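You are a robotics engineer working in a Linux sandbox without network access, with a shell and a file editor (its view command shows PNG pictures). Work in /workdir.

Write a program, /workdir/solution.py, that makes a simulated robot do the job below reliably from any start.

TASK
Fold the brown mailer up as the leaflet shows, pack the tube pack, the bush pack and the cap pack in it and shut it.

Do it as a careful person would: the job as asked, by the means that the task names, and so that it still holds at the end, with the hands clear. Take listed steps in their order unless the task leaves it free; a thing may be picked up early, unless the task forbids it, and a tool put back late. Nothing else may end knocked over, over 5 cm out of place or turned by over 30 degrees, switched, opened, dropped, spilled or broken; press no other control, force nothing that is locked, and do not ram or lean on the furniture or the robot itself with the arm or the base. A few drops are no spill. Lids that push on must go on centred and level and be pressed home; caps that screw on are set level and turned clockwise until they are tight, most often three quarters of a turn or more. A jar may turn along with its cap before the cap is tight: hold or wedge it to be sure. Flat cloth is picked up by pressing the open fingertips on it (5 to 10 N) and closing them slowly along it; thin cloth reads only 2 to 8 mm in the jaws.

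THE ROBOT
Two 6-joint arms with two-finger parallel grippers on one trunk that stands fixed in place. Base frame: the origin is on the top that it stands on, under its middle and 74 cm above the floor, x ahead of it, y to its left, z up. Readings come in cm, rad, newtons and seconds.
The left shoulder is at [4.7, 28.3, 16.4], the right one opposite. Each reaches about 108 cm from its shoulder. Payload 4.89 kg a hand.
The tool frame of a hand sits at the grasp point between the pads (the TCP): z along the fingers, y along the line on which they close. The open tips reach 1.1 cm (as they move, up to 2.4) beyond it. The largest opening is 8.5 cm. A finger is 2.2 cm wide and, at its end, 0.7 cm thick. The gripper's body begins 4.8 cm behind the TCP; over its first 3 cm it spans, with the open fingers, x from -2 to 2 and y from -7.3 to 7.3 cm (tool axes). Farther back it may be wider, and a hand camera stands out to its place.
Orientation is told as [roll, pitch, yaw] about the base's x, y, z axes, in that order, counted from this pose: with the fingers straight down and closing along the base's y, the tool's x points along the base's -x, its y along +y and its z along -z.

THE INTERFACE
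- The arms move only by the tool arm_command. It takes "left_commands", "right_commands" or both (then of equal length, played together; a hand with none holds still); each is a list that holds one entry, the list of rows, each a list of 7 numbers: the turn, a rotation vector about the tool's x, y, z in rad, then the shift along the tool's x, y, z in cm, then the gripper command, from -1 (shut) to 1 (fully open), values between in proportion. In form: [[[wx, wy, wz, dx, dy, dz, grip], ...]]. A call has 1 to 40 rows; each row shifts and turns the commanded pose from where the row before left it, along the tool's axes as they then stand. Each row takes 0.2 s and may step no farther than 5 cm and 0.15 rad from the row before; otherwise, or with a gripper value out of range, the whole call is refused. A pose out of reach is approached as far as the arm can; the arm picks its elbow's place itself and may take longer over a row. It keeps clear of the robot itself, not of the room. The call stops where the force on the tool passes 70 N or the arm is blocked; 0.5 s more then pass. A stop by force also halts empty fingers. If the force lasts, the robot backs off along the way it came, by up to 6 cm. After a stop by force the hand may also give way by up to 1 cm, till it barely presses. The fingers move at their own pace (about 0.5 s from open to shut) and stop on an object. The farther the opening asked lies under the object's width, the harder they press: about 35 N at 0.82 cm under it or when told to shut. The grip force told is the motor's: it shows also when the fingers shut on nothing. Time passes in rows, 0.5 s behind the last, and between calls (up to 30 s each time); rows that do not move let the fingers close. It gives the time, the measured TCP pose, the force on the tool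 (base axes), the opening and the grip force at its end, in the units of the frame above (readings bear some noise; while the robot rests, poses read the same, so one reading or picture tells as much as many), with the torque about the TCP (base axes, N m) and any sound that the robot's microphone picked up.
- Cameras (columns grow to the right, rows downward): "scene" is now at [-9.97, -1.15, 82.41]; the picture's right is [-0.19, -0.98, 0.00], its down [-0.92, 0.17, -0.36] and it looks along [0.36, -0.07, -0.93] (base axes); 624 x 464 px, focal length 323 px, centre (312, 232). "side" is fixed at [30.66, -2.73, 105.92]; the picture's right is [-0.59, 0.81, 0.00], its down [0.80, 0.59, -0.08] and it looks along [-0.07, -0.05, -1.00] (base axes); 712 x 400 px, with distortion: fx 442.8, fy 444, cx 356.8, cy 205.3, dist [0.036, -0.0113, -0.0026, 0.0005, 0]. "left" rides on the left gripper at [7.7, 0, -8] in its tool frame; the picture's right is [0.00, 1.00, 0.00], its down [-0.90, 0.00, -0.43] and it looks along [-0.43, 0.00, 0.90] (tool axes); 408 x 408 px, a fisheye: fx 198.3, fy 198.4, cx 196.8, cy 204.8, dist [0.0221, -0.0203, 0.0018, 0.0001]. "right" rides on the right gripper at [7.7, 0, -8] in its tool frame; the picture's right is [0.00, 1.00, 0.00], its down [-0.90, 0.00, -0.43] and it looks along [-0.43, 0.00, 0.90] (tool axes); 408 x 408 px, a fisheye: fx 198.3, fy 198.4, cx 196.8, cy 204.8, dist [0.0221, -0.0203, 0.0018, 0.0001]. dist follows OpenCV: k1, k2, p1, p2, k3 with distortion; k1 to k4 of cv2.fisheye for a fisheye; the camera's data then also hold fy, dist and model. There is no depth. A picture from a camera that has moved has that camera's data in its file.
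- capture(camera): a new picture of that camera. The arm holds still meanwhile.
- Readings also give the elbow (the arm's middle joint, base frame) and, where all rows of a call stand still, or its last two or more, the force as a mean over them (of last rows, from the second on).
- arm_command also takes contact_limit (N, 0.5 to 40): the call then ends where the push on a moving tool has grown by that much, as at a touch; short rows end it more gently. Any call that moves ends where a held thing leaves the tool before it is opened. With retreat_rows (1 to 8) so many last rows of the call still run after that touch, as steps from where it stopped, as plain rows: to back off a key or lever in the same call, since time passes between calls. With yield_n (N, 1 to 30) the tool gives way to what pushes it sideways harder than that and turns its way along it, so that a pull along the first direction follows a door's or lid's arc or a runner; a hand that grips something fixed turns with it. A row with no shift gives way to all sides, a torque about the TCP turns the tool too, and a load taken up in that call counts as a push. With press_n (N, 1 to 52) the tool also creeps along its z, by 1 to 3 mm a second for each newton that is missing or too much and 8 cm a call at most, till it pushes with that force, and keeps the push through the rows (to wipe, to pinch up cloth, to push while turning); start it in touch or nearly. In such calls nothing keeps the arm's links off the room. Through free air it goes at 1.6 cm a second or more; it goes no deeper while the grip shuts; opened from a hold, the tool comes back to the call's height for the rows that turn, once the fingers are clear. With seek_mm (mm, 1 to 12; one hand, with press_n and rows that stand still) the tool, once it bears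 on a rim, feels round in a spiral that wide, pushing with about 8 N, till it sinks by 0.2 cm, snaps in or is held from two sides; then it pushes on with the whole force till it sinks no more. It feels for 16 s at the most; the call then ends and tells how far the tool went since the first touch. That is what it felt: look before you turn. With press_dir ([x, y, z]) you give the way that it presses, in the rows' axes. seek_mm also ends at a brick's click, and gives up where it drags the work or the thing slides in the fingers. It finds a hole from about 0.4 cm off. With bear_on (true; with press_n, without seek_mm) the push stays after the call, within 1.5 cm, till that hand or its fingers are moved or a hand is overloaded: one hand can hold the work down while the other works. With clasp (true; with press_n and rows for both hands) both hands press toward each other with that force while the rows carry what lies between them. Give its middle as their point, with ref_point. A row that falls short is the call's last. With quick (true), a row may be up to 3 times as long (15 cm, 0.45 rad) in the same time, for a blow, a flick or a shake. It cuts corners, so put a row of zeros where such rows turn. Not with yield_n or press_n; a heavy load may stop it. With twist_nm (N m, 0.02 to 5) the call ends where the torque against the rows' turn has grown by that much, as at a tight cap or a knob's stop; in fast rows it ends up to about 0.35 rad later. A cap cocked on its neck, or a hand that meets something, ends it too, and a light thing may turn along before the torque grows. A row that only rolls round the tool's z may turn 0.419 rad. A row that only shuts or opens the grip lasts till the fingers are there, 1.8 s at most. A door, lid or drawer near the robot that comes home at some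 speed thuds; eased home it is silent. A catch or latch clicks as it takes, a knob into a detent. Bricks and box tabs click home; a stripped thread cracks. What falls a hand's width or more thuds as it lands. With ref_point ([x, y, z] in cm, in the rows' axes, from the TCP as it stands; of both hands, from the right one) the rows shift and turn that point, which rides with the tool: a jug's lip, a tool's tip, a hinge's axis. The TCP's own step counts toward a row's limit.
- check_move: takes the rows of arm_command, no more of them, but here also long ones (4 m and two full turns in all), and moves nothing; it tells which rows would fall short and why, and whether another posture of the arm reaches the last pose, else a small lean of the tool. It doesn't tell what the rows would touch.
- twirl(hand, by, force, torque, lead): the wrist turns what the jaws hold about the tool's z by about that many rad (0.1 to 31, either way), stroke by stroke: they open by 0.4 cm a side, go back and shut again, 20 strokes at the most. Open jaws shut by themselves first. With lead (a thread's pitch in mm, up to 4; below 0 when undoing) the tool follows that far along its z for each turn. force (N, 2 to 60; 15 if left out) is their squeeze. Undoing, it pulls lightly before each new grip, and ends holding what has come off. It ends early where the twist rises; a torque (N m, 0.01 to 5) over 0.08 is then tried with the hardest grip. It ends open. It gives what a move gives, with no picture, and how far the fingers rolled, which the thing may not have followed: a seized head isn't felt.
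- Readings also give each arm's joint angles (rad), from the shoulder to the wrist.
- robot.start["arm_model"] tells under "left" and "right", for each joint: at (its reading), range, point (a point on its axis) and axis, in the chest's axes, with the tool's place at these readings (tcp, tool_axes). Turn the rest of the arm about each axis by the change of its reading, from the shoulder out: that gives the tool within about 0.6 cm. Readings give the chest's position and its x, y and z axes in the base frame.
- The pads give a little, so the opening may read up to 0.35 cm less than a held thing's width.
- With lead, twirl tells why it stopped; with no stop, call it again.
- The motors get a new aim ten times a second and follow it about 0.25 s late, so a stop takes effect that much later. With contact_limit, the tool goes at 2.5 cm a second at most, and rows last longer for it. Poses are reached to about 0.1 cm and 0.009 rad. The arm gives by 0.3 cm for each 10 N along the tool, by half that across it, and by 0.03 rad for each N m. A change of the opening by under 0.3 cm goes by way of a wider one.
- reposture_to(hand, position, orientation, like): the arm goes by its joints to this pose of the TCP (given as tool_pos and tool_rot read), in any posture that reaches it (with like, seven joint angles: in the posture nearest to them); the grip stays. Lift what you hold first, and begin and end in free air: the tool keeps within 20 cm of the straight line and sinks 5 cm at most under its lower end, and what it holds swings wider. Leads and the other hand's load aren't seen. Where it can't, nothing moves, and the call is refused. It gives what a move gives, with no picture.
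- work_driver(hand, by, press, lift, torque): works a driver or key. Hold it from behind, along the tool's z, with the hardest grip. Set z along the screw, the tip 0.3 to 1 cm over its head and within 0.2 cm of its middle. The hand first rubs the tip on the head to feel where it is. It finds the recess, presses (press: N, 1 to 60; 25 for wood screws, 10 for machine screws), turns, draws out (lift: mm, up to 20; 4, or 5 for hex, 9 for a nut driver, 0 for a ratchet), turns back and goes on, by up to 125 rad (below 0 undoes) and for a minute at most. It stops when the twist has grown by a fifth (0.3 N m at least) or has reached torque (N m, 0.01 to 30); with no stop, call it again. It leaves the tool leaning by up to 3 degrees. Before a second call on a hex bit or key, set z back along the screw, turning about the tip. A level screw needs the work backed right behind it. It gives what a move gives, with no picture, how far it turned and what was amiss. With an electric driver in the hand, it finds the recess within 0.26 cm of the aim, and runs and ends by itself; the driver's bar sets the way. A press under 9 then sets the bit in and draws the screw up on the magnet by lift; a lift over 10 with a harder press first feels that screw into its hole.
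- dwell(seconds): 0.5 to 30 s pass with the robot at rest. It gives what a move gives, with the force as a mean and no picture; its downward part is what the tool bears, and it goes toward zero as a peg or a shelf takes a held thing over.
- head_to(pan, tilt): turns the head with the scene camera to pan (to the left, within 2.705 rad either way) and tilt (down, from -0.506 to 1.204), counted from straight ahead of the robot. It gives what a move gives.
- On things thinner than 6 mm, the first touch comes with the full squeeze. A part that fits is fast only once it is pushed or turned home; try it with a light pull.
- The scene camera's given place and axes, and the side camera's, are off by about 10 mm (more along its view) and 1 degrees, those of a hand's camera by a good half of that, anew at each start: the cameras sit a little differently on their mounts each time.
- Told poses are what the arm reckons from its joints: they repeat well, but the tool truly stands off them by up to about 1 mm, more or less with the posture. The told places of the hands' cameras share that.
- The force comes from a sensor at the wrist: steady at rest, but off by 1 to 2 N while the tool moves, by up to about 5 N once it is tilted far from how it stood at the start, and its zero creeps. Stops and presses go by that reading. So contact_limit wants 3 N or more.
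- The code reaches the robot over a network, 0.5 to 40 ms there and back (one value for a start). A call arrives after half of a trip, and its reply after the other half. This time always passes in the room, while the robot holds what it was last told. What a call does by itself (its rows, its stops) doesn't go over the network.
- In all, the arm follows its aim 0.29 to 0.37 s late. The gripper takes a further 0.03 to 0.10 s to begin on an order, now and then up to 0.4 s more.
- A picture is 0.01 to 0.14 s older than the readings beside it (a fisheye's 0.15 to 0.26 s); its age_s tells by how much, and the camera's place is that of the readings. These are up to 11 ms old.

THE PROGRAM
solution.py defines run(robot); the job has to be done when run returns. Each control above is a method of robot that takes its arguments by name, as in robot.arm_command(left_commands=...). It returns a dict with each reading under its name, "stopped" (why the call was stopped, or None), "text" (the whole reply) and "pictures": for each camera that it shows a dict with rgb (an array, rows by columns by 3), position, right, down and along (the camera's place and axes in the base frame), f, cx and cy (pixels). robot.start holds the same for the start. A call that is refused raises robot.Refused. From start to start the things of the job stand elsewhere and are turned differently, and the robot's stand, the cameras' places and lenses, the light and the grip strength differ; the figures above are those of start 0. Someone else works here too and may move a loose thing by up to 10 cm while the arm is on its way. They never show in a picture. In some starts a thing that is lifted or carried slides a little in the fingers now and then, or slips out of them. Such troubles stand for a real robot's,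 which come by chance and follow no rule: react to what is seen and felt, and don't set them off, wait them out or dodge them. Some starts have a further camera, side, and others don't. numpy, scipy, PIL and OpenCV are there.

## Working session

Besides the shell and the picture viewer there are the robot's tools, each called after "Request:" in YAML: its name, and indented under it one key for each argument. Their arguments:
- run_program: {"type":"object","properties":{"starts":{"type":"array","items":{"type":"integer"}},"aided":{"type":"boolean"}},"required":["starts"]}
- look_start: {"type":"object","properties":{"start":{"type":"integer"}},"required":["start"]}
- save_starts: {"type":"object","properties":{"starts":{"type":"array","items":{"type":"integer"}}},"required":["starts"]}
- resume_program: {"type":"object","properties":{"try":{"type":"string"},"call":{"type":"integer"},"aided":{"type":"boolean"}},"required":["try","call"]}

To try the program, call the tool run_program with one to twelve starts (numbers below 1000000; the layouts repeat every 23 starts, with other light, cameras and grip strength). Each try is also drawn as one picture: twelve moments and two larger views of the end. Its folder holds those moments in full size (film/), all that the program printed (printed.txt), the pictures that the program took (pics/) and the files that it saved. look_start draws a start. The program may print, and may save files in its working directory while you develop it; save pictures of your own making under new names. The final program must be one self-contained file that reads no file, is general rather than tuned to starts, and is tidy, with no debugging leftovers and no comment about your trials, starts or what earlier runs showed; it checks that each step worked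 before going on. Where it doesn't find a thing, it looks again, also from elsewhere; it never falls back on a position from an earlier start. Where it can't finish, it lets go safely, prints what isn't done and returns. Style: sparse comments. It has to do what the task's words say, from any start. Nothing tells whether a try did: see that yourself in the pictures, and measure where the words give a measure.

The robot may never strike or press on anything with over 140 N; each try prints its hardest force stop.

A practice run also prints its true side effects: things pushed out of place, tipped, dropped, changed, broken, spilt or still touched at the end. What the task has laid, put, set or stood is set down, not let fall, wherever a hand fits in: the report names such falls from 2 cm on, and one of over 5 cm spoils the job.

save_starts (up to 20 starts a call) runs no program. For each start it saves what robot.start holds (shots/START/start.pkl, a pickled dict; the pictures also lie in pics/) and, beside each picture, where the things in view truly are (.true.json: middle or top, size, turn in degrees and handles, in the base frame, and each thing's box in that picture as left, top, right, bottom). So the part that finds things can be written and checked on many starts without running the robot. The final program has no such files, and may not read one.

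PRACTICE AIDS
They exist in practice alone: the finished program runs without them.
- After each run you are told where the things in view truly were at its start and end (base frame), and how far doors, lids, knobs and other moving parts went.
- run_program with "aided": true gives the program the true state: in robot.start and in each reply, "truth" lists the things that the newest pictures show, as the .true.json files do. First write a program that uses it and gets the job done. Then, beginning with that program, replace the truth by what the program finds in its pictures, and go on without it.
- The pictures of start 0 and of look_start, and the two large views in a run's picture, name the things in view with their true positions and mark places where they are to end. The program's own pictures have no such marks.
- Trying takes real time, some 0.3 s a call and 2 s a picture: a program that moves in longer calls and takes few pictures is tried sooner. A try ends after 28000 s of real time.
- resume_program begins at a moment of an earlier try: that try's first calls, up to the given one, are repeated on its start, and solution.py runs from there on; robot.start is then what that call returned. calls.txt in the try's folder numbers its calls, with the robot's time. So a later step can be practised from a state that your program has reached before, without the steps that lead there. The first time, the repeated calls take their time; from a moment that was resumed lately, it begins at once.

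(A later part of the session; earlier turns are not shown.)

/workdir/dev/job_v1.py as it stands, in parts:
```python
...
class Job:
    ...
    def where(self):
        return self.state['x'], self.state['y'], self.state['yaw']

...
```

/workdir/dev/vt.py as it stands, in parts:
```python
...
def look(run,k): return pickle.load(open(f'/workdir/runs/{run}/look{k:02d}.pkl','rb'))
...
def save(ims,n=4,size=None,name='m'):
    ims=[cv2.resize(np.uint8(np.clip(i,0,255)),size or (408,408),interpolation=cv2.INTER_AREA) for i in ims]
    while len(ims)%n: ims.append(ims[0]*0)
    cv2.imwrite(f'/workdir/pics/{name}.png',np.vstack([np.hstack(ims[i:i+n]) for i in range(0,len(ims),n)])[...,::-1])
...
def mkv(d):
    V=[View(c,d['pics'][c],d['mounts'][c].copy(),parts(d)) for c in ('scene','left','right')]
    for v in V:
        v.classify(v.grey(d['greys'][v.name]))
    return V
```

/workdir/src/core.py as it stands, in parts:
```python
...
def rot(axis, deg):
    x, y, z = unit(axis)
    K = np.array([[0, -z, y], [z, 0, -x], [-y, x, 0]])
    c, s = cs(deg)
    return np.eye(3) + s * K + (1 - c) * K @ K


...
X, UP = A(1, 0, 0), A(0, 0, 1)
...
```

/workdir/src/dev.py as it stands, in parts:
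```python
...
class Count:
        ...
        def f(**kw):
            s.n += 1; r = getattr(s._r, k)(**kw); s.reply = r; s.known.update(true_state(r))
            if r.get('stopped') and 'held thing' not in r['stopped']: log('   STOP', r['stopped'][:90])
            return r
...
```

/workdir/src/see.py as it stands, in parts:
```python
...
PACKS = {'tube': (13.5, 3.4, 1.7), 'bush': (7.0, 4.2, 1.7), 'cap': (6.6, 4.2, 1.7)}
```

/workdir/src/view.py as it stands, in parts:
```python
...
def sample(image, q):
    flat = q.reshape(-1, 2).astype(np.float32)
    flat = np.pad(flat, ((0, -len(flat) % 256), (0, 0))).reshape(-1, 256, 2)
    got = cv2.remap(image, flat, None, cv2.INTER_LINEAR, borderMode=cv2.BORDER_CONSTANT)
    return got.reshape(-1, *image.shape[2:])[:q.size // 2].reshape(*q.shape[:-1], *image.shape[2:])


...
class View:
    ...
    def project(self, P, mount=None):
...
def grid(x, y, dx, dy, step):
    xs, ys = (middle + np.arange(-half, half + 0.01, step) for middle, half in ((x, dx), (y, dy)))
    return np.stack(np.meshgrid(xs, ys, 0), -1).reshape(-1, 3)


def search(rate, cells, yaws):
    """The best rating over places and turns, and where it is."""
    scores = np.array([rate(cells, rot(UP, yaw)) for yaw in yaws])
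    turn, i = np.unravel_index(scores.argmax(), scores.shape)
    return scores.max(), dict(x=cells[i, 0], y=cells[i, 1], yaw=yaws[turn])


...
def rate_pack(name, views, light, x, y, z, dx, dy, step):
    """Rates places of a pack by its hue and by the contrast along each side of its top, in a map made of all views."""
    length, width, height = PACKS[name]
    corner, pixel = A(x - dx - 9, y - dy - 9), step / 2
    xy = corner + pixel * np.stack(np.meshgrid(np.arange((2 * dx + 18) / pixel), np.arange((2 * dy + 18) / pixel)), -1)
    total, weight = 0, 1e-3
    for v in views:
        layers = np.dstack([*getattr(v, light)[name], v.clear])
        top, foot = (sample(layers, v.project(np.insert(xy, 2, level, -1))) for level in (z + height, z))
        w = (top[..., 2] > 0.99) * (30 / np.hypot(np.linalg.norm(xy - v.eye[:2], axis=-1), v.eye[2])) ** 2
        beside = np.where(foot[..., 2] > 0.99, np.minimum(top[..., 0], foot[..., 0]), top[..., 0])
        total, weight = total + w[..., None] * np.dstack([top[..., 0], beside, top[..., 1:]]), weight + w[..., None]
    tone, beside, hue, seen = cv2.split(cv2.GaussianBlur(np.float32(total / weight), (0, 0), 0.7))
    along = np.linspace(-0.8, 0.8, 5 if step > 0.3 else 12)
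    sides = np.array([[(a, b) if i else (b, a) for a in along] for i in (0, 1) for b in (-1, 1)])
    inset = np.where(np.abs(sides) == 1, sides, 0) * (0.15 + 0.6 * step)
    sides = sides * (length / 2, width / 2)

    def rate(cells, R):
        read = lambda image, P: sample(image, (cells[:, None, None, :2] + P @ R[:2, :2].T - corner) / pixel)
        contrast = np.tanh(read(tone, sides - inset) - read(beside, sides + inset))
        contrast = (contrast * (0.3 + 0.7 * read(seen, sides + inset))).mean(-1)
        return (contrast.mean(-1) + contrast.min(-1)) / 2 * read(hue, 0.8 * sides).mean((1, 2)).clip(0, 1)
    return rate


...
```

```bash
cd /workdir; ls runs/080_start1032 | head -80; F='^#[0-9]+ [a-z_]+\+[0-9]+( [lr]( op[0-9.]+)?)+ *$'; grep -v -E "$F" runs/080_start1032/log.txt | cut -c1-220 | head -70; cat src/x1.py; cat dev/vt.py; cat dev/lk.py
```

```text
at011.pkl
at036.pkl
at055.pkl
at079.pkl
at106.pkl
at133.pkl
at160.pkl
at187.pkl
at214.pkl
calls.txt
film
film.png
log.txt
look00.pkl
look01.pkl
look02.pkl
look03.pkl
look04.pkl
look05.pkl
look06.pkl
look07.pkl
look08.pkl
look09.pkl
look10.pkl
look11.pkl
look12.pkl
look13.pkl
look14.pkl
look15.pkl
look16.pkl
look17.pkl
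look18.pkl
look19.pkl
look20.pkl
look21.pkl
look22.pkl
look23.pkl
look24.pkl
look25.pkl
look26.pkl
look27.pkl
look28.pkl
look29.pkl
look30.pkl
look31.pkl
look32.pkl
look33.pkl
look34.pkl
look35.pkl
look36.pkl
look37.pkl
look38.pkl
pics
printed.txt
solution.py
#2 survey+5 l r @14.5,8.3,-81   
#11 look 1 q0.93 err 0.14,0.08,0.2   
   find tube 1 27.3,36.3,82 err 0.25,0.00,-1.5 z0.9
   find bush 1 29.7,-13.8,75 err -0.05,0.10,1.0 z0.9
   find cap 1 14.3,-28.2,18 err -0.25,0.05,0.0 z0.9
== move the bush pack aside try 0 #11 t=9
   plan bush 30,-14,75 left c0 t0 a0 goal[31.8, -34.5, 90.0] r0 [0, 1] gate[30.0, -14.0] 0.8s
#18 look 2 q0.93 err 0.30,-0.14,0.5   
   find bush 2 30.1,-14.0,74 err 0.30,-0.15,-0.5 z0.9
   STOP stopped in row 6 (left hand): the force on the tool changed by as much as was asked; the c
#31 look 3 q0.66 err 0.24,0.05,-0.0   
   find bush 3 32.0,-34.4,90 err 0.30,-0.05,0.0 z0.9
#36 look 4 q0.92 err 0.16,0.08,0.2   
== move the cap pack aside try 0 #36 t=51
   plan cap 14,-28,18 right c180 t45 a0 goal[31.8, -45.0, -90.0] r0 [0, 0] gate[21.0, -26.0] 0.5s
#43 look 5 q0.93 err 0.12,0.11,0.1   
   find cap 5 14.4,-28.2,18 err -0.20,0.10,0.0 z0.9
#49 carry+28 r F2,2,2   
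   STUCK the cap pack is not in the jaws
#55 look 6 q0.93 err 0.17,0.08,0.2   
== move the cap pack aside try 1 #55 t=76
   find cap 7 16.6,-30.0,4 err -0.10,0.15,-0.5 z0.9
   plan cap 17,-30,4 left c0 t-30 a0 goal[31.8, -45.0, 90.0] r0 [0, 1] gate[22.0, -30.0] 0.2s
#65 carry+7 l e-0.2,-0.0,0.2   
#69 look 8 q0.74 err 0.21,-0.02,0.1   
   find cap 8 16.8,-30.4,4 err 0.10,-0.20,-0.5 z0.9
   STUCK the cap pack is not in the jaws
#75 park+7 l e0.4,-0.0,-0.2 r   
#79 look 9 q0.93 err 0.18,0.06,0.2   
== move the cap pack aside try 2 #79 t=112
   find cap 10 None None
   find cap 11 None None
#91 seek+5 l r e0.1,0.1,-0.3   
   find cap 12 None None
   find cap 13 None None
   STUCK the cap pack is not seen
#106 look 14 q0.93 err 0.17,0.06,0.2   
== move the cap pack aside try 3 #106 t=137
   find cap 15 None None
   find cap 16 None None
   find cap 17 None None
   find cap 18 None None
#128 park+7 l r e-0.0,-0.0,-0.3   
   STUCK the cap pack is not seen
#133 look 19 q0.92 err 0.17,0.07,0.2   
== move the cap pack aside try 4 #133 t=162
   find cap 20 None None
   find cap 21 None None
   find cap 22 None None
   find cap 23 None None
   STUCK the cap pack is not seen
#160 look 24 q0.93 err 0.16,0.09,0.2   
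== move the cap pack aside try 4 #160 t=188
   find cap 25 None None
   find cap 26 None None
   find cap 27 None None
   find cap 28 None None
   STUCK the cap pack is not seen
#187 look 29 q0.93 err 0.16,0.07,0.2   
== move the cap pack aside try 4 #187 t=213
   find cap 30 None None
   find cap 31 None None
   find cap 32 None None
   find cap 33 None None
   STUCK the cap pack is not seen
#214 look 34 q0.93 err 0.17,0.08,0.2   
== move the cap pack aside try 4 #214 t=238
   find cap 35 None None
   find cap 36 None None
   find cap 37 None None
_views = Eyes.views
K = [0]
def _devviews(s):
    s.bot.wait(0.5); pics = {}; seen = {}; things = {}; robot = s.robot
    class Keep:
        def capture(_, camera):
            r = robot.capture(camera=camera); pics[camera] = dict(r['pictures'][camera]); seen.update(true_state(r)); things.update(truth(r)); return r
    s.robot = Keep(); wait = s.bot.wait; s.bot.wait = lambda t: None
    try: V = _views(s)
    finally: s.robot = robot; s.bot.wait = wait
    robot.things.update(things); robot.seen = seen
    pickle.dump(dict(pics=pics, seen=seen, known=dict(robot.known), things=things, expect=dict(JOB.state), packs=dict(JOB.packs), clicks=dict(JOB.clicks), mounts=s.mounts, greys=s.greys, poses={h: s.bot.pose(h) for h in SIDE}, n=robot.n), open('look%02d.pkl' % K[0], 'wb')); K[0] += 1
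    return V
Eyes.views = _devviews
_track = track_mailer
def track_mailer(views, state, unsure=(), mounts=None):
    match, s = _track(views, state, unsure, mounts); r = JOB.robot; T = r.known
    if len(views) > 1:
        if 'x' in T: msg = 'err %.2f,%.2f,%.1f ' % (s['x'] - T['x'], s['y'] - T['y'], wrap(s['yaw'] - T['yaw'])) + ' '.join('%s %.0f/%.0f' % (short(n), s.get(n, 0), T[n]) for n in r.seen if n not in ('x', 'y', 'yaw') and n[0] not in ('top',) and abs(s.get(n, 0) - T[n]) > 9)
        else: msg = '%.1f,%.1f,%.0f' % placed(s)
        log('#%d look %d q%.2f' % (r.n, K[0] - 1, match), msg, ' '.join('?%s=%.0f' % (short(n), s[n]) for n in unsure), r.news())
    return match, s
_find = find_pack
def find_pack(name, views, *a):
    s = _find(name, views, *a); t = JOB.robot.things.get(name + ' pack')
    log('   find', name, K[0] - 1, s and '%.1f,%.1f,%.0f' % placed(s), s and t and 'err %.2f,%.2f,%.1f z%.1f' % (s['x'] - t['centre'][0], s['y'] - t['centre'][1], wrap(s['yaw'] - t['yaw'], 180), t['centre'][2]))
    return s
_stuck = Stuck.__init__
def _devstuck(s, *a): _stuck(s, *a); log('   STUCK', *a)
Stuck.__init__ = _devstuck
_plan = Job.plan_carry
def _devplan(s, name, *a):
    t = time.time(); p = _plan(s, name, *a); log('   plan', name, '%.0f,%.0f,%.0f' % placed(s.packs[name]), p and '%s c%d t%d a%d goal%s r%d %s gate%s' % (p[0], *p[1][1:4], np.round(placed(p[2]), 1).tolist(), p[3], list(p[5].values()), np.round(p[4][1][0][:2]).tolist()), '%.1fs' % (time.time() - t)); return p
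Job.plan_carry = _devplan
_reaches = Bot.reaches
def _devreach(s, h, way):
    ok = _reaches(s, h, way)
    if not ok: log('   CHECK', s.robot.reply['text'][:150])
    return ok
Bot.reaches = _devreach
_step = Job.step
def _devstep(s, words, action, done, *unsure):
    def act():
        pickle.dump(dict(state=s.state, packs=s.packs, clicks=s.clicks, mounts=s.eyes.mounts, greys=s.eyes.greys, holds=list(s.holds), cmd=s.bot.cmd, ground=getattr(s, 'ground', 0)), open('at%03d.pkl' % s.robot.n, 'wb'))
        log('== %s try %d #%d t=%.0f' % (words, s.retry, s.robot.n, s.bot.last.get('clock', 0))); action()
    _step(s, words, act, done, *unsure)
Job.step = _devstep
def main(robot):
    global JOB
    robot.things = {}; robot.seen = {}; JOB = Job(robot)
    try: JOB.run(); log('DONE t=%.0f' % JOB.bot.last['clock'])
    except Stuck: log('FAILED', JOB.todo); JOB.back_off()
import sys,pickle,glob,json,time
src='/workdir/src/'
exec(open(src+'core.py').read()+open(src+'see.py').read()+open(src+'view.py').read())
def look(run,k): return pickle.load(open(f'/workdir/runs/{run}/look{k:02d}.pkl','rb'))
def looks(run): return [pickle.load(open(f,'rb')) for f in sorted(glob.glob(f'/workdir/runs/{run}/look*.pkl'))]
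def parts(d): return POST+sum((capsules(h,d['poses'][h]) for h in SIDE),[])
def tstate(d): return {**{k:v for k,v in d['expect'].items()},**d['known']}
def save(ims,n=4,size=None,name='m'):
    ims=[cv2.resize(np.uint8(np.clip(i,0,255)),size or (408,408),interpolation=cv2.INTER_AREA) for i in ims]
    while len(ims)%n: ims.append(ims[0]*0)
    cv2.imwrite(f'/workdir/pics/{name}.png',np.vstack([np.hstack(ims[i:i+n]) for i in range(0,len(ims),n)])[...,::-1])
def mkviews(d,mounts,greys,cams=('scene','left','right')):
    V=[View(c,d['pics'][c],mounts[c],parts(d)) for c in cams if c in d['pics']]
    for v in V:
        if v.name not in greys: greys[v.name]=v.grey()
        v.classify(greys[v.name])
    return V
def draw(v,state,shape=None,name='mailer',reach=None):
    shape=shape or MAILER
    im=v.rgb.copy(); im[v.known<0.5]*=0.5; M=shape.mask(v,state); im[cv2.morphologyEx(M,cv2.MORPH_GRADIENT,np.ones((2,2),np.uint8))>0]=(0,255,0)
    if v.name=='scene': im=im[60:300,190:430]
    return im
def ortho(views,state,lim=(-26,26,-14,32),res=0.05,z=0.3,power=4):
    u,w=np.meshgrid(np.arange(lim[0],lim[1],res),np.arange(lim[3],lim[2],-res)); P=np.stack([u,w,u*0+z],-1)@rot(UP,state['yaw']).T+A(state['x'],state['y'],0)
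    acc=0;W=1e-30
    for v in views:
        q=v.project(P); d=np.linalg.norm(P-v.eye,axis=-1); k=sample(v.known,q)*(v.f[0]/d*(v.eye[2]/d))**power
        acc=acc+k[...,None]*sample(np.dstack([v.paint['mailer'],v.light]),q); W=W+k
    return acc/W[...,None]
RUNS=('043_start46','043_start49','043_start60','043_start65')

def mkv(d):
    V=[View(c,d['pics'][c],d['mounts'][c].copy(),parts(d)) for c in ('scene','left','right')]
    for v in V:
        v.classify(v.grey(d['greys'][v.name]))
    return V
import sys,pickle,numpy as np,cv2
# usage: lk.py run:look:cam ...
ims=[]
for a in sys.argv[1:]:
    r,k,c=a.split(':'); d=pickle.load(open(f'/workdir/runs/{r}/look{int(k):02d}.pkl','rb'))
    im=d['pics'][{'s':'scene','l':'left','r':'right'}[c]]['rgb']; im=cv2.resize(im,(int(im.shape[1]*408/im.shape[0]),408))
    im=np.ascontiguousarray(im[:,(im.shape[1]-408)//2:][:,:408]); cv2.putText(im,a[4:],(4,14),0,0.5,(255,0,0),1); ims.append(im)
while len(ims)%4: ims.append(ims[0]*0)
cv2.imwrite('/workdir/pics/m.png',np.vstack([np.hstack(ims[i:i+4]) for i in range(0,len(ims),4)])[...,::-1])
```

```bash
cd /workdir; sed -n 1,45p runs/080_start1032/log.txt | cut -c1-200 | tail -1; grep -n -E '^#(4[0-9]|5[0-5]|6[5-9]|7[0-9]) ' runs/080_start1032/log.txt | cut -c1-220; cat src/see.py; cat src/dev.py
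```

```text
   find cap 7 16.6,-30.0,4 err -0.10,0.15,-0.5 z0.9
31:#43 look 5 q0.93 err 0.12,0.11,0.1   
33:#44 carry+20 r   
34:#45 carry+21 r   
35:#46 carry+25 r op4.12   
36:#47 carry+28 r op4.12   
37:#49 carry+28 r F2,2,2   
39:#50 withdraw+5 r   
40:#51 park+7 l r   
41:#55 look 6 q0.93 err 0.17,0.08,0.2   
49:#65 carry+7 l e-0.2,-0.0,0.2   
50:#69 look 8 q0.74 err 0.21,-0.02,0.1   
52:#70 carry+20 l   
53:#71 carry+21 l   
54:#72 carry+25 l   
55:#73 carry+28 l   
57:#74 withdraw+5 l   
58:#75 park+7 l e0.4,-0.0,-0.2 r   
59:#79 look 9 q0.93 err 0.18,0.06,0.2   


# ---------------------------------------------------------------- shapes

def blank():
    """Panels as name: (parent, point on the crease, direction away from it, outline).

    The origin is the middle of the base, u runs along the front wall and v towards the lid."""
    def both(half):
        return half + [(-u, v) for u, v in half[::-1]]

    ear = [(10, 6.25), (14.9, 6.25), (15.3, 6.7), (15.3, 10.7), (13, 12), (10, 12.2)]
    panels = {
        'base': (None, (0, 0), (0, 1), both([(10.33, -5.9), (10.33, 5.9)])),
        'front': ('base', (0, -5.9), (0, -1), both([(0.1, -11.2), (0.85, -11.55), (1.2, -12.4), (10, -12.4), (10, -5.9)])),
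        'back': ('base', (0, 5.9), (0, 1), both([(10, 5.9), (10, 12.43)])),
        'lid': ('back', (0, 12.43), (0, 1), both([(9.2, 12.43), (9.2, 23.9)])),
        'tuck': ('lid', (0, 23.9), (0, 1), both([(8.6, 23.9), (8.6, 27.5), (8, 29.1), (6.4, 29.75)]))}
    inner = [(17.51, 5.55), (23.7, 5.25), (23.7, 4.1), (23.95, 4.1), (23.95, 2.2), (23.7, 2.2)]
    sides = {
        'front ear': ('front', 10, [(u, -v) for u, v in ear[::-1]]),
        'back ear': ('back', 10, ear),
        'outer': ('base', 10.33, [(10.33, -6), (16.83, -6), (16.83, 6), (10.33, 6)]),
        'top': ('outer', 16.83, [(16.83, -6), (17.51, -5.55), (17.51, 5.55), (16.83, 6)]),
        'inner': ('top', 17.51, [(u, -v) for u, v in inner] + inner[::-1]),
        'wing': ('lid', 9.2, [(9.2, 12.85), (11, 13.4), (12.3, 14.5), (13.5, 16), (14.5, 17.5), (14.5, 21.4), (9.2, 23.2)])}
    for m, (name, (parent, hinge, outline)) in product((1, -1), sides.items()):
        parent = parent if parent in panels else (parent, m)
        panels[name, m] = parent, (m * hinge, 0), (m, 0), [(m * u, v) for u, v in outline][::m]
    return panels


class Shape:
    """Hinged flat panels. A state holds x, y, z, yaw and the angles of the creases."""

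    def __init__(self, panels, thick, step):
        self.panels, self.thick = panels, thick
        rim, normal, along, fill, owner = [], [], [], [], []
        for i, (_, _, _, outline) in enumerate(panels.values()):
            P = np.array(outline, float)
            for a, b in zip(P, np.roll(P, -1, 0)):
                t, n = unit(b - a), max(1, round(np.linalg.norm(b - a) / step))
                for f in (0, *((np.arange(n) + 0.5) / n)):
                    rim.append((*(a + f * (b - a)), 0))
                    along.append((*t, 0))
                    normal.append((t[1], -t[0], 0) if f else (0, 0, 0))
                    owner.append(i)
            fill += [(*(P.mean(0) + f * (p - P.mean(0))), 0, i) for p in P for f in (0.45, 0.85)]
        self.rim, self.normal, self.along, self.owner, self.fill = map(np.array, (rim, normal, along, owner, fill))

    def frames(self, state):
        F = {None: (rot(UP, state['yaw']), A(state['x'], state['y'], state.get('z', 0) + self.thick / 2))}
        for name, (parent, at, out, _) in self.panels.items():
            R, t = F[parent]
            Q, at = rot((out[1], -out[0], 0), state.get(name, 0)), A(*at, 0)
            F[name] = R @ Q, t + R @ (at - Q @ at)
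        return [np.array(x[1:]) for x in zip(*F.values())]

    def place(self, state, points, owner):
        R, t = self.frames(state)
        return np.einsum('nij,...nj->...ni', R[owner], points) + t[owner]

    def faces(self):
        return np.array([self.rim + s * self.thick / 2 * UP for s in (-1, 1)])

    def mask(self, view, state):
        q = np.round(view.project(self.place(state, self.faces(), self.owner)).clip(-2000, 2000) * 8).astype(np.int32)
        mask = np.zeros(view.rgb.shape[:2], np.uint8)
        for i in range(len(self.panels)):
            low, high = np.ascontiguousarray(q[:, self.owner == i])
            for polygon in (low, high, cv2.convexHull(np.vstack([low, high])) if len(self.panels) == 1 else high):
                cv2.fillPoly(mask, [polygon], 1, shift=3)
        return mask


def box(length, width, height):
    outline = [(a * length / 2, b * width / 2) for a, b in ((1, -1), (1, 1), (-1, 1), (-1, -1))]
    return Shape({'body': (None, (0, 0), (0, 1), outline)}, height, 0.4)


def finished(m):
    """The creases that are locked once side m is rolled over."""
    return {'front': 85, 'back': 85, **{(name, m): 90 for name in ('outer', 'top', 'inner', 'front ear', 'back ear')}}


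MAILER = Shape(blank(), 0.3, 0.8)
PACKS = {'tube': (13.5, 3.4, 1.7), 'bush': (7.0, 4.2, 1.7), 'cap': (6.6, 4.2, 1.7)}


# ---- development wrapper
import sys, pickle, time, traceback
_LOG = open('log.txt', 'w')
def log(*a): print(*a, file=_LOG, flush=True)
NAMES = {'front wall': 'front', 'back wall': 'back', 'lid': 'lid', 'tuck flap': 'tuck'}
for _s, _m in (('right', 1), ('left', -1)):
    for _a, _b in (('front ear', 'front ear'), ('back ear', 'back ear'), ('outer wall', 'outer'), ('wall top', 'top'), ('inner wall', 'inner'), ('lid wing', 'wing')): NAMES[_s + ' ' + _a] = (_b, _m)
def short(k): return k[:2].upper() if isinstance(k, str) else ''.join(w[0] for w in k[0].split()).upper() + '+-'[k[1] < 0]
def truth(r): return {t['name'].replace('brown mailer ', ''): t for t in r.get('truth', [])}
def true_state(r):
    t = truth(r); s = {NAMES[k]: t[k]['now'] for k in NAMES if k in t}
    if 'brown mailer' in t: m = t['brown mailer']; s.update(x=m['centre'][0], y=m['centre'][1], yaw=m['yaw'])
    return s
class Count:
    def __init__(s, r): s._r = r; s.n = 0; s.start = r.start; s.Refused = r.Refused; s.known = {}; s.shown = {}
    def __getattr__(s, k):
        def f(**kw):
            s.n += 1; r = getattr(s._r, k)(**kw); s.reply = r; s.known.update(true_state(r))
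            if r.get('stopped') and 'held thing' not in r['stopped']: log('   STOP', r['stopped'][:90])
            return r
        return f
    def news(s):
        out = ''
        if 'x' in s.known and any(abs(s.known[k] - s.shown.get(k, 999)) > t for k, t in (('x', 0.25), ('y', 0.25), ('yaw', 1.1))):
            out += '@%.1f,%.1f,%.0f ' % tuple(s.known[k] for k in ('x', 'y', 'yaw')); s.shown.update({k: s.known[k] for k in ('x', 'y', 'yaw')})
        for k in NAMES.values():
            if k in s.known and abs(s.known[k] - s.shown.get(k, 0)) > 2.5: out += '%s=%.0f ' % (short(k), s.known[k]); s.shown[k] = s.known[k]
        return out
def caller():
    f = sys._getframe(2)
    while f.f_code.co_name in ('go', 'move', '_move', 'both', '<lambda>', 'approach'): f = f.f_back
    return '%s+%d' % (f.f_code.co_name, f.f_lineno - f.f_code.co_firstlineno)
_play = Bot.play
def _devplay(s, path, **kw):
    tag = caller()
    for h, P in path.items():
        o = other(h); ms = [margin(h, x, capsules(o, path[o][i] if o in path else s.cmd[o])) for i, x in enumerate(P)]
        if min(ms) < 0.3: log('   MARGIN', tag, h, int(np.argmin(ms)), len(P), round(min(ms), 1), np.round(P[int(np.argmin(ms))][0], 1))
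    heard = s.heard
    try: _play(s, path, **kw)
    finally:
        msg = ''
        for h in path:
            e = s.pose(h)[0] - s.cmd[h][0]; f = s.force(h); msg += ' ' + h[0]
            if np.linalg.norm(e) > 0.25: msg += ' e' + ','.join('%.1f' % x for x in e)
            if np.linalg.norm(f) > 3: msg += ' F' + ','.join('%.0f' % x for x in f)
            if abs(s.opening(h) - (s.cmd[h][2] + 1) * 4.25) > 0.12: msg += ' op%.2f' % s.opening(h)
        if not QUIET: log('#%d' % s.robot.n, tag + msg, s.robot.news(), s.heard[len(heard):], '' if 'held thing' not in (s.last['stopped'] or '') else 'LEFT')
Bot.play = _devplay
QUIET = False
def run(robot):
    t0 = time.time()
    try: main(Count(robot))
    except Exception: log(''.join(traceback.format_exc().splitlines(True)[-9:]))
    log('real', round(time.time() - t0))
```

```bash
cd /workdir; cat > dev/k21.py <<'E'
exec(open('/workdir/dev/vt.py').read())
run='080_start1032'
ims=[]
for k in (9,10,11,12,13):
    d=look(run,k); V=mkv(d)
    print(k,{n:(np.round(t['centre'],1).tolist(),t['yaw']) for n,t in d['things'].items() if 'cap' in n})
    for W,lab in [(V,'all')]+[([v],v.name) for v in V]:
        for light in ('tones',):
            rate=rate_pack('cap',W,light,16.8,-30.4,0,13,13,0.7)
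            m,p=search(rate,grid(16.8,-30.4,13,13,0.7),np.arange(0,180,7.5))
            mt,pt=search(rate,grid(9.6,-34.5,0.7,0.7,0.7),[0])
            print('  ',lab,'best %.2f'%m,{k:round(float(x),1) for k,x in p.items()},'true %.2f'%mt)
    if k in (9,11):
        for v in V:
            if v.name=='left': continue
            xy=np.stack(np.meshgrid(np.arange(-5,25,0.075),np.arange(-20,-50,-0.075)),-1)
            q=v.project(np.insert(xy,2,1.7,-1)); im=sample(v.rgb,q); c=sample(v.clear.astype(np.float32),q)
            im2=im.copy(); im2[c<0.99]*=np.float32([1,0.6,0.6]); ims+= [im,im2]
save(ims,4,(400,400))
E
python3 dev/k21.py
```

```text
9 {'cap pack': ([9.6, -34.5, 0.9], 1.0)}
   all best 0.19 {'x': 10.1, 'y': -34.3, 'yaw': 0.0} true 0.17
   scene best 0.18 {'x': 18.5, 'y': -17.5, 'yaw': 97.5} true 0.00
   left best 0.03 {'x': 29.7, 'y': -17.5, 'yaw': 142.5} true 0.00
   right best 0.19 {'x': 10.1, 'y': -34.3, 'yaw': 0.0} true 0.17
10 {'cap pack': ([9.6, -34.5, 0.9], 1.0)}
   all best 0.25 {'x': 10.8, 'y': -34.3, 'yaw': 7.5} true 0.17
   scene best 0.17 {'x': 18.5, 'y': -17.5, 'yaw': 97.5} true 0.00
   left best 0.08 {'x': 24.8, 'y': -17.5, 'yaw': 157.5} true 0.00
   right best 0.25 {'x': 10.8, 'y': -34.3, 'yaw': 7.5} true 0.17
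11 {'cap pack': ([9.6, -34.5, 0.9], 1.0)}
   all best 0.40 {'x': 10.1, 'y': -33.6, 'yaw': 150.0} true 0.36
   scene best 0.16 {'x': 26.2, 'y': -38.5, 'yaw': 30.0} true 0.06
   left best 0.21 {'x': 26.9, 'y': -37.8, 'yaw': 22.5} true 0.00
   right best 0.40 {'x': 10.1, 'y': -33.6, 'yaw': 150.0} true 0.36
12 {'cap pack': ([9.6, -34.5, 0.9], 1.0)}
   all best 0.26 {'x': 10.1, 'y': -33.6, 'yaw': 172.5} true 0.25
   scene best 0.16 {'x': 19.2, 'y': -17.5, 'yaw': 105.0} true 0.04
   left best 0.00 {'x': 3.8, 'y': -43.4, 'yaw': 0.0} true 0.00
   right best 0.18 {'x': 26.2, 'y': -32.9, 'yaw': 15.0} true 0.08
13 {'cap pack': ([9.6, -34.5, 0.9], 1.0)}
   all best 0.27 {'x': 9.4, 'y': -33.6, 'yaw': 0.0} true 0.29
   scene best 0.27 {'x': 9.4, 'y': -33.6, 'yaw': 0.0} true 0.29
   left best 0.00 {'x': 3.8, 'y': -43.4, 'yaw': 0.0} true 0.00
   right best 0.13 {'x': 26.2, 'y': -37.1, 'yaw': 30.0} true 0.00
```

View /workdir/pics/m.png

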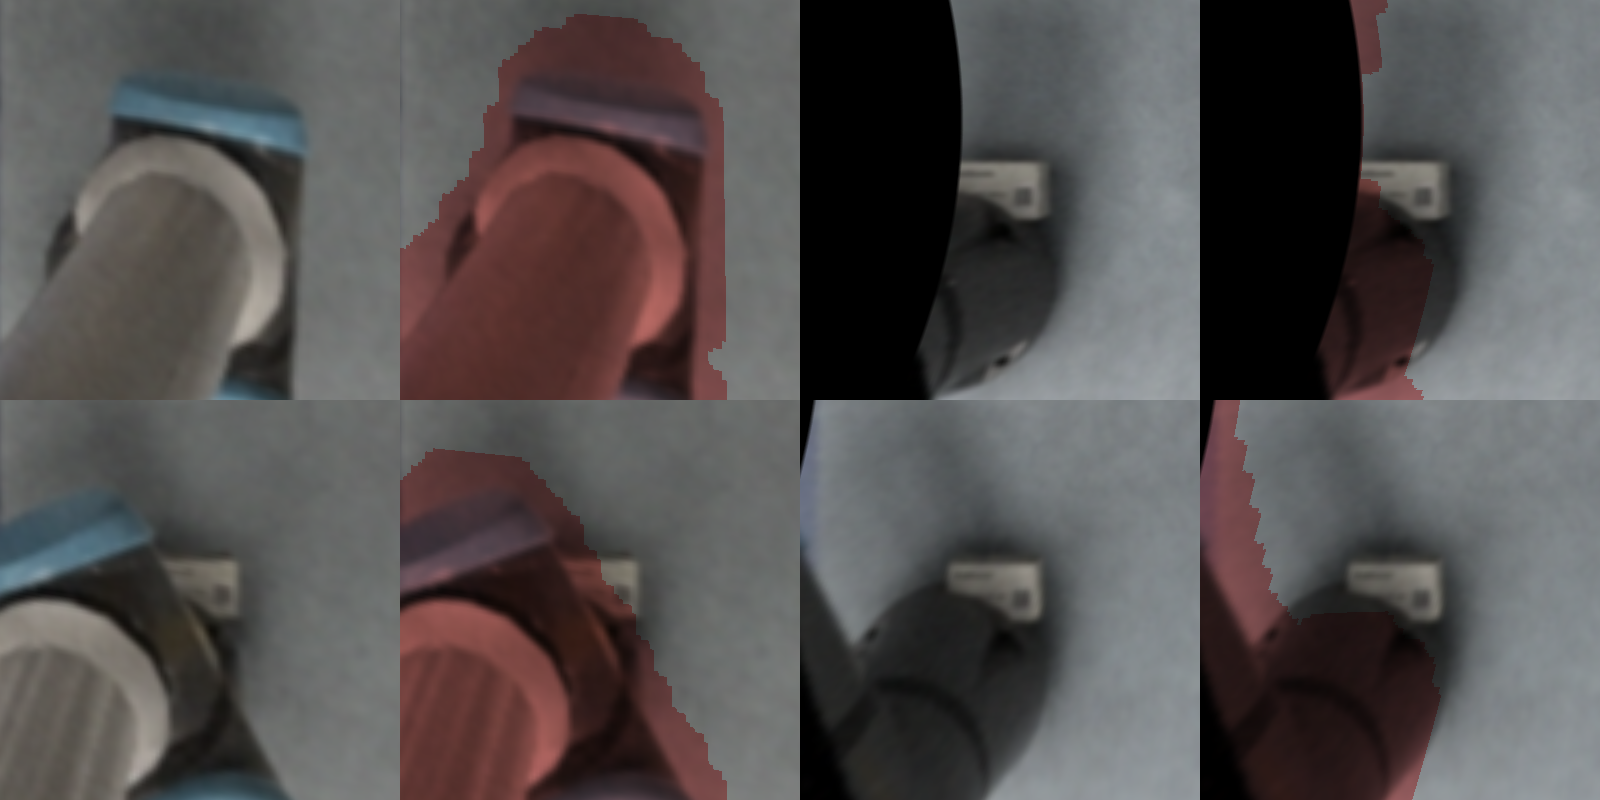

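```bash
cd /workdir; python3 - <<'E'
p='src/view.py'; s=open(p).read()
s=s.replace("""    along = np.linspace(-0.8, 0.8, 5 if step > 0.3 else 12)
""","""    to_foot = np.float32(np.hypot(xy[..., 0] - 6, np.abs(xy[..., 1]) - 42))
    hue *= to_foot > 5.5
    along = np.linspace(-0.8, 0.8, 5 if step > 0.3 else 12)
""")
s=s.replace("""        contrast = (contrast * (0.3 + 0.7 * read(seen, sides + inset))).mean(-1)
""","""        contrast *= 0.3 + 0.7 * read(seen, sides + inset)
        contrast = np.where(read(to_foot, sides - inset) > 7.6, contrast, 0.7).mean(-1)  # An arm's foot may hide a corner.
""")
open(p,'w').write(s)
E
python3 dev/k21.py; ls runs | awk -F_ '{print $1}' | uniq -c | tail -22 | tr '\n' ' '; ls dev
```

```text
9 {'cap pack': ([9.6, -34.5, 0.9], 1.0)}
   all best 0.52 {'x': 11.5, 'y': -35.7, 'yaw': 90.0} true 0.42
   scene best 0.18 {'x': 18.5, 'y': -17.5, 'yaw': 97.5} true 0.00
   left best 0.03 {'x': 29.7, 'y': -17.5, 'yaw': 142.5} true 0.00
   right best 0.52 {'x': 11.5, 'y': -35.7, 'yaw': 90.0} true 0.42
10 {'cap pack': ([9.6, -34.5, 0.9], 1.0)}
   all best 0.55 {'x': 10.1, 'y': -35.0, 'yaw': 22.5} true 0.48
   scene best 0.17 {'x': 18.5, 'y': -17.5, 'yaw': 97.5} true 0.00
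   left best 0.08 {'x': 24.8, 'y': -17.5, 'yaw': 157.5} true 0.00
   right best 0.55 {'x': 10.1, 'y': -35.0, 'yaw': 22.5} true 0.48
11 {'cap pack': ([9.6, -34.5, 0.9], 1.0)}
   all best 0.71 {'x': 10.1, 'y': -34.3, 'yaw': 7.5} true 0.75
   scene best 0.24 {'x': 10.1, 'y': -35.0, 'yaw': 22.5} true 0.17
   left best 0.21 {'x': 26.9, 'y': -37.8, 'yaw': 22.5} true 0.00
   right best 0.71 {'x': 10.1, 'y': -34.3, 'yaw': 7.5} true 0.75
12 {'cap pack': ([9.6, -34.5, 0.9], 1.0)}
   all best 0.40 {'x': 10.1, 'y': -34.3, 'yaw': 172.5} true 0.38
   scene best 0.22 {'x': 5.2, 'y': -35.7, 'yaw': 30.0} true 0.07
   left best 0.00 {'x': 3.8, 'y': -43.4, 'yaw': 0.0} true 0.00
   right best 0.34 {'x': 11.5, 'y': -42.7, 'yaw': 75.0} true 0.15
13 {'cap pack': ([9.6, -34.5, 0.9], 1.0)}
   all best 0.54 {'x': 9.4, 'y': -34.3, 'yaw': 157.5} true 0.57
   scene best 0.54 {'x': 9.4, 'y': -34.3, 'yaw': 157.5} true 0.57
   left best 0.00 {'x': 3.8, 'y': -43.4, 'yaw': 0.0} true 0.00
   right best 0.28 {'x': 11.5, 'y': -43.4, 'yaw': 67.5} true 0.00
     12 059      12 060       1 061       1 062       1 063      12 064      12 065       1 066       1 067      12 068       1 069       1 070       1 071       1 072      12 073       1 074       1 075       1 076       2 077       1 078       1 079      12 080 base.py
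bot.py
cover.py
crops.py
e1.py
e2.py
e3.py
fake.py
job.py
job_v1.py
k10.py
k11.py
k12.py
k13.py
k14.py
k15.py
k16.py
k17.py
k18.py
k19.py
k2.py
k20.py
k21.py
k3.py
k4.py
k5.py
k6.py
k7.py
k8.py
k9.py
kin.py
last.sh
lay.py
lifts.py
lk.py
looks.py
mk.sh
off.py
p1.py
p2.py
p3.py
steps.py
t1.py
t2.py
t3.py
t4.py
t5.py
t6.py
t7.py
t8.py
t9.py
t_lid.py
t_reach.py
t_tab.py
vis.py
vt.py
wrap.py
```

```bash
cd /workdir; cat > dev/k22.py <<'E'
exec(open('/workdir/dev/vt.py').read())
import os
runs=sorted(r for r in os.listdir('/workdir/runs') if r[:3] in sys.argv[1].split(',') and os.path.exists(f'/workdir/runs/{r}/look01.pkl'))
for run in runs:
    d0,d1,d2=look(run,0),look(run,1),look(run,2)
    for d in (d0,d1): d['mounts']=d2['mounts']; d['greys']=d2['greys']
    V=mkv(d0)+mkv(d1); T={**d0['things'],**d1['things']}; out=run[4:]
    for name in PACKS:
        t=T.get(name+' pack')
        if not t: continue
        for W in (V,V[:3]):
            rate=rate_pack(name,W,'tones',18,0,0,28,68,0.7); G=grid(18,0,28,68,0.7); yaws=np.arange(0,180,7.5)
            S=np.array([rate(G,rot(UP,a)) for a in yaws]).max(0); near=np.linalg.norm(G[:,:2]-t['centre'][:2],axis=1)
            i=np.where(near>6,S,-1).argmax()
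            out+=' | %s %.2f f%.2f(%.0f,%.0f)'%(name[0],S[near<1.5].max(),S[i],*G[i,:2])
    print(out,flush=True)
E
(python3 dev/k22.py 080 > /tmp/a.txt &  python3 dev/k22.py 068 > /tmp/b.txt; wait); cat /tmp/a.txt /tmp/b.txt
```

```text
start1024 | t 0.84 f0.21(40,-47) | t 0.88 f0.21(40,-47) | b 0.83 f0.02(20,38) | b 0.84 f0.02(24,49) | c 0.90 f0.63(-10,-7) | c 0.87 f0.45(11,-40)
start1025 | t 0.85 f0.15(24,-23) | t 0.87 f0.17(24,-23) | b 0.88 f0.10(17,36) | b 0.81 f0.09(17,36) | c 0.87 f0.65(-9,6) | c 0.88 f0.44(7,37)
start1026 | t 0.83 f0.39(12,62) | t 0.78 f0.41(12,62) | b 0.84 f0.01(31,29) | b 0.80 f0.01(40,35) | c 0.94 f0.62(-10,-7) | c 0.90 f0.47(9,38)
start1027 | t 0.85 f0.19(32,-50) | t 0.87 f0.19(32,-50) | b 0.84 f0.03(17,16) | b 0.86 f0.03(17,16) | c 0.95 f0.50(-10,-1) | c 0.92 f0.45(9,38)
start1028 | t 0.82 f0.23(32,-56) | t 0.81 f0.23(32,-56) | b 0.85 f0.02(28,20) | b 0.82 f0.01(28,14) | c 0.95 f0.57(-9,6) | c 0.94 f0.46(11,-41)
start1029 | t 0.83 f0.18(25,-32) | t 0.89 f0.17(35,-40) | b 0.84 f0.04(29,41) | b 0.83 f0.05(41,39) | c 0.92 f0.56(-10,5) | c 0.90 f0.47(9,38)
start1030 | t 0.78 f0.44(18,43) | t 0.79 f0.45(17,43) | b 0.87 f0.03(17,-36) | b 0.83 f0.01(19,-25) | c 0.93 f0.46(11,-41) | c 0.89 f0.44(10,-39)
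start1031 | t 0.84 f0.45(17,-36) | t 0.77 f0.47(17,-36) | b 0.83 f0.01(28,38) | b 0.76 f0.01(28,38) | c 0.94 f0.62(-10,-7) | c 0.95 f0.46(7,37)
start1032 | t 0.85 f0.23(16,-58) | t 0.80 f0.22(16,-58) | b 0.87 f0.02(31,-8) | b 0.89 f0.03(31,-8) | c 0.93 f0.47(9,38) | c 0.96 f0.47(46,10)
start1033 | t 0.85 f0.40(19,-44) | t 0.85 f0.40(19,-44) | b 0.88 f0.08(10,27) | b 0.91 f0.06(10,27) | c 0.90 f0.47(11,-41) | c 0.90 f0.46(7,37)
start1034 | t 0.89 f0.18(19,-25) | t 0.83 f0.17(19,-25) | b 0.84 f0.04(17,31) | b 0.82 f0.04(17,31) | c 0.87 f0.61(-9,-19) | c 0.83 f0.58(-9,-20)
start1045 | t 0.82 f0.65(4,-32) | t 0.58 f0.62(4,-32) | b 0.83 f0.02(27,31) | b 0.81 f0.01(15,34) | c 0.90 f0.47(9,38) | c 0.40 f0.47(9,38)
start1000 | t 0.80 f0.33(14,-45) | t 0.80 f0.33(14,-45) | b 0.88 f0.03(24,43) | b 0.84 f0.04(35,38) | c 0.92 f0.55(-10,-7) | c 0.92 f0.47(11,-41)
start1001 | t 0.87 f0.23(40,-47) | t 0.87 f0.22(40,-47) | b 0.83 f0.05(22,37) | b 0.81 f0.04(22,37) | c 0.90 f0.53(-10,-6) | c 0.85 f0.47(9,38)
start1002 | t 0.81 f0.18(12,60) | t 0.84 f0.18(24,-23) | b 0.91 f0.08(29,37) | b 0.89 f0.06(17,36) | c 0.88 f0.56(-9,6) | c 0.89 f0.45(9,38)
start1003 | t 0.78 f0.35(15,-35) | t 0.82 f0.30(14,-35) | b 0.87 f0.02(28,31) | b 0.84 f0.02(38,38) | c 0.95 f0.60(-9,6) | c 0.92 f0.46(7,37)
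start1004 | t 0.83 f0.21(21,-57) | t 0.83 f0.20(21,-57) | b 0.90 f0.03(17,16) | b 0.90 f0.04(17,16) | c 0.95 f0.55(-10,-1) | c 0.93 f0.48(11,-41)
start1005 | t 0.81 f0.36(14,-59) | t 0.82 f0.31(21,-61) | b 0.85 f0.02(28,20) | b 0.82 f0.01(17,16) | c 0.94 f0.53(-9,6) | c 0.94 f0.47(9,38)
start1006 | t 0.81 f0.19(24,-32) | t 0.80 f0.19(24,-32) | b 0.86 f0.05(41,39) | b 0.85 f0.07(41,39) | c 0.92 f0.52(-9,-8) | c 0.91 f0.47(9,38)
start1007 | t 0.86 f0.40(18,43) | t 0.86 f0.42(18,43) | b 0.87 f0.02(17,-36) | b 0.83 f0.02(20,-25) | c 0.92 f0.45(10,-39) | c 0.88 f0.45(10,39)
start1008 | t 0.85 f0.45(17,-36) | t 0.86 f0.47(17,-36) | b 0.83 f0.02(28,38) | b 0.78 f0.02(28,38) | c 0.94 f0.66(-10,-6) | c 0.90 f0.47(9,38)
start1009 | t 0.87 f0.19(28,43) | t 0.84 f0.16(26,30) | b 0.86 f0.02(31,-8) | b 0.86 f0.03(31,-8) | c 0.94 f0.48(11,-41) | c 0.96 f0.49(46,13)
start1010 | t 0.81 f0.37(19,-44) | t 0.82 f0.38(19,-44) | b 0.86 f0.08(10,27) | b 0.89 f0.05(10,27) | c 0.90 f0.47(9,38) | c 0.85 f0.47(9,38)
start1011 | t 0.87 f0.34(12,60) | t 0.87 f0.28(12,60) | b 0.86 f0.04(17,31) | b 0.85 f0.04(17,31) | c 0.87 f0.61(-9,-20) | c 0.83 f0.59(-9,-20)
```

```bash
cd /workdir; python3 - <<'E'
p='src/view.py'; s=open(p).read()
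s=s.replace("""    hue *= to_foot > 5.5
""","")
s=s.replace("""        contrast = np.where(read(to_foot, sides - inset) > 7.6, contrast, 0.7).mean(-1)  # An arm's foot may hide a corner.
""","""        foot = read(to_foot, sides - inset)  # The rim of an arm's foot may hide a corner.
        contrast = np.where(foot > 7.6, contrast, 0.7).mean(-1) * (foot.min(-1) > 4.8)
""")
open(p,'w').write(s)
E
python3 dev/k21.py | grep all; cat > dev/k23.py <<'E'
exec(open('/workdir/dev/vt.py').read())
run='080_start1045'; ims=[]
d0,d1,d2=look(run,0),look(run,1),look(run,2)
for d in (d0,d1): d['mounts']=d2['mounts']; d['greys']=d2['greys']
V=mkv(d0)+mkv(d1); print({n:(np.round(t['centre'],1).tolist(),t['yaw']) for n,t in {**d0['things'],**d1['things']}.items() if 'pack' in n})
for v in V:
    if v.name=='left': continue
    xy=np.stack(np.meshgrid(np.arange(-10,40,0.125),np.arange(-10,-60,-0.125)),-1)
    q=v.project(np.insert(xy,2,1.7,-1)); im=sample(v.rgb,q); c=sample(v.clear.astype(np.float32),q)
    im2=im.copy(); im2[c<0.99]*=np.float32([1,0.6,0.6]); ims+= [im2]
save(ims,4,(400,400))
E
python3 dev/k23.py; python3 dev/k22.py 080
```

```text
   all best 0.52 {'x': 11.5, 'y': -35.7, 'yaw': 90.0} true 0.42
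   all best 0.55 {'x': 10.1, 'y': -35.0, 'yaw': 22.5} true 0.48
   all best 0.71 {'x': 10.1, 'y': -34.3, 'yaw': 7.5} true 0.75
   all best 0.40 {'x': 10.1, 'y': -34.3, 'yaw': 172.5} true 0.38
   all best 0.54 {'x': 9.4, 'y': -34.3, 'yaw': 157.5} true 0.57
{'tube pack': ([0.4, -27.2, 0.9], 123.0), 'bush pack': ([20.8, 31.3, 0.9], -6.0), 'cap pack': ([0.2, 29.1, 0.9], 9.0)}
start1024 | t 0.84 f0.21(40,-47) | t 0.88 f0.21(40,-47) | b 0.83 f0.02(20,38) | b 0.84 f0.02(24,49) | c 0.90 f0.63(-10,-7) | c 0.87 f0.29(17,41)
start1025 | t 0.85 f0.15(24,-23) | t 0.87 f0.17(24,-23) | b 0.88 f0.10(17,36) | b 0.81 f0.09(17,36) | c 0.87 f0.65(-9,6) | c 0.88 f0.34(26,30)
start1026 | t 0.83 f0.39(12,62) | t 0.78 f0.41(12,62) | b 0.84 f0.01(31,29) | b 0.80 f0.01(40,35) | c 0.94 f0.62(-10,-7) | c 0.90 f0.43(42,-15)
start1027 | t 0.85 f0.19(32,-50) | t 0.87 f0.19(32,-50) | b 0.84 f0.03(17,16) | b 0.86 f0.03(17,16) | c 0.95 f0.50(-10,-1) | c 0.92 f0.31(36,-50)
start1028 | t 0.82 f0.23(32,-56) | t 0.81 f0.23(32,-56) | b 0.85 f0.02(28,20) | b 0.82 f0.01(28,14) | c 0.95 f0.57(-9,6) | c 0.94 f0.33(-9,-27)
start1029 | t 0.83 f0.18(25,-32) | t 0.89 f0.17(35,-40) | b 0.84 f0.04(29,41) | b 0.83 f0.05(41,39) | c 0.92 f0.56(-10,5) | c 0.90 f0.36(40,10)
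start1030 | t 0.78 f0.44(18,43) | t 0.79 f0.45(17,43) | b 0.87 f0.03(17,-36) | b 0.83 f0.01(19,-25) | c 0.93 f0.40(14,43) | c 0.89 f0.42(17,38)
start1031 | t 0.84 f0.45(17,-36) | t 0.77 f0.47(17,-36) | b 0.83 f0.01(28,38) | b 0.76 f0.01(28,38) | c 0.94 f0.62(-10,-7) | c 0.95 f0.35(14,-39)
start1032 | t 0.85 f0.23(16,-58) | t 0.80 f0.22(16,-58) | b 0.87 f0.02(31,-8) | b 0.89 f0.03(31,-8) | c 0.93 f0.46(7,34) | c 0.96 f0.47(46,10)
start1033 | t 0.85 f0.40(19,-44) | t 0.85 f0.40(19,-44) | b 0.88 f0.08(10,27) | b 0.91 f0.06(10,27) | c 0.90 f0.45(-10,10) | c 0.90 f0.41(14,-44)
start1034 | t 0.89 f0.18(19,-25) | t 0.83 f0.17(19,-25) | b 0.84 f0.04(17,31) | b 0.82 f0.04(17,31) | c 0.87 f0.61(-9,-19) | c 0.83 f0.58(-9,-20)
start1045 | t 0.82 f0.53(5,-32) | t 0.58 f0.48(5,-32) | b 0.83 f0.02(27,31) | b 0.81 f0.01(15,34) | c 0.90 f0.40(-4,-29) | c 0.40 f0.39(6,-25)
```

```bash
cd /workdir; cat > dev/k24.py <<'E'
exec(open('/workdir/dev/vt.py').read())
run='080_start1032'
for ks in ((10,11,12,13),(15,16,17,18),(10,11)):
    V=sum((mkv(look(run,k)) for k in ks),[])
    for x,y,dx,dy in ((16.8,-30.4,13,13),(18,0,28,68)):
        rate=rate_pack('cap',V,'tones',x,y,0,dx,dy,0.7); G=grid(x,y,dx,dy,0.7); yaws=np.arange(0,180,7.5)
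        m,p=search(rate,G,yaws)
        S=np.array([rate(G,rot(UP,a)) for a in yaws]).max(0); near=np.linalg.norm(G[:,:2]-(9.6,-34.5),axis=1); i=np.where(near>4,S,-1).argmax()
        x0,y0,yaw=p.values(); f=search(rate_pack('cap',V,'tones',x0,y0,0,1,1,0.15),grid(x0,y0,1.2,1.2,0.15),yaw+np.arange(-12,13,1.5))
        print(ks,'%.2f'%m,{k:round(float(x),1) for k,x in p.items()},'false %.2f'%S[i],G[i,:2],'fine %.2f'%f[0],{k:round(float(x),1) for k,x in f[1].items()})
E
python3 dev/k24.py; cat src/res.sh src/x8.py; cat dev/k11.py | head -20; cat dev/k20.py
```

```text
(10, 11, 12, 13) 0.78 {'x': 9.4, 'y': -34.3, 'yaw': 7.5} false 0.17 [  5.2 -34.3] fine 0.76 {'x': 9.5, 'y': -34.3, 'yaw': 0.0}
(10, 11, 12, 13) 0.78 {'x': 9.6, 'y': -34.4, 'yaw': 7.5} false 0.43 [10.3 34.9] fine 0.76 {'x': 9.4, 'y': -34.2, 'yaw': 1.5}
(15, 16, 17, 18) 0.78 {'x': 9.4, 'y': -34.3, 'yaw': 7.5} false 0.17 [  5.2 -34.3] fine 0.78 {'x': 9.5, 'y': -34.3, 'yaw': 0.0}
(15, 16, 17, 18) 0.79 {'x': 9.6, 'y': -34.4, 'yaw': 7.5} false 0.43 [10.3 34.9] fine 0.78 {'x': 9.4, 'y': -34.2, 'yaw': 1.5}
(10, 11) 0.75 {'x': 10.1, 'y': -34.3, 'yaw': 7.5} false 0.19 [  5.2 -35. ] fine 0.74 {'x': 9.6, 'y': -34.3, 'yaw': 0.0}
(10, 11) 0.75 {'x': 9.6, 'y': -34.4, 'yaw': 7.5} false 0.40 [46.  11.1] fine 0.74 {'x': 9.6, 'y': -34.2, 'yaw': 1.5}
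#!/bin/bash
# res.sh RUN NNN [extras]: build for resuming
cd /workdir/src; W=$(grep -E "^== .* #$((10#$2)) " ../runs/$1/log.txt | tail -1 | sed -E 's/^== (.*) try .*/\1/')
echo "AT='/workdir/runs/$1/at$2.pkl'; N0=$((10#$2)); FROM=['$W']" > /tmp/h.py; cat /tmp/h.py; ./mk.sh dev.py x1.py x5.py /tmp/h.py "${@:3}"
_step8 = Job.step
def _until(s, words, *a):
    if not FROM and words == UNTIL: raise Stuck('end of test')
    _step8(s, words, *a)
Job.step = _until
import sys,pickle,time
src='/workdir/src/'
exec(''.join(open(src+f).read() for f in ('core.py','see.py','view.py','job.py')))
def job(run,at):
    d=pickle.load(open(f'/workdir/runs/{run}/at{at}.pkl','rb')); j=Job.__new__(Job)
    j.state,j.packs,j.clicks,j.tried=d['state'],d['packs'],d['clicks'],{n:[] for n in PACKS}
    return j
if __name__=='__main__':
  for at,name in (('037','bush'),('056','cap')):
    j=job('064_start695',at); print(name,[(s['x'],s['y']) for s in j.spots(name)])
    taken=j.taken(name,j.swept())
    for x in (31.8,25,18,12):
        row=''
        for y in list(range(56,16,-4))+list(range(-20,-57,-4)):
            s=dict(x=x,y=y,z=0,yaw=90)
            if taken(s)<2.8: row+=' %d:x'%y
            else:
                p=j.plan_carry(name,[s]); row+=' %d:%s'%(y,p[0][0].upper() if p else '-')
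        print(x,row,flush=True)
exec(open("/workdir/dev/k18.py").read().rsplit("if __name__",1)[0])
name=sys.argv[1]; sgn=-1 if name=='tube' else 1
for phi in range(-150,91,20):
    r=7.1+PACKS[name][1]/2; p=dict(x=6+r*cs(phi)[0],y=sgn*(42+r*cs(phi)[1]),yaw=sgn*phi+90,z=0)
    j=fresh(BOX,{m:(p if m==name else dict(x=26,y=0,yaw=90,z=0.3)) for m in PACKS},1); t=time.time()
    print(name,phi,*solve(j,name,lambda:j.slots(name)+j.spots(name)),'%.0fs'%(time.time()-t),flush=True)
```

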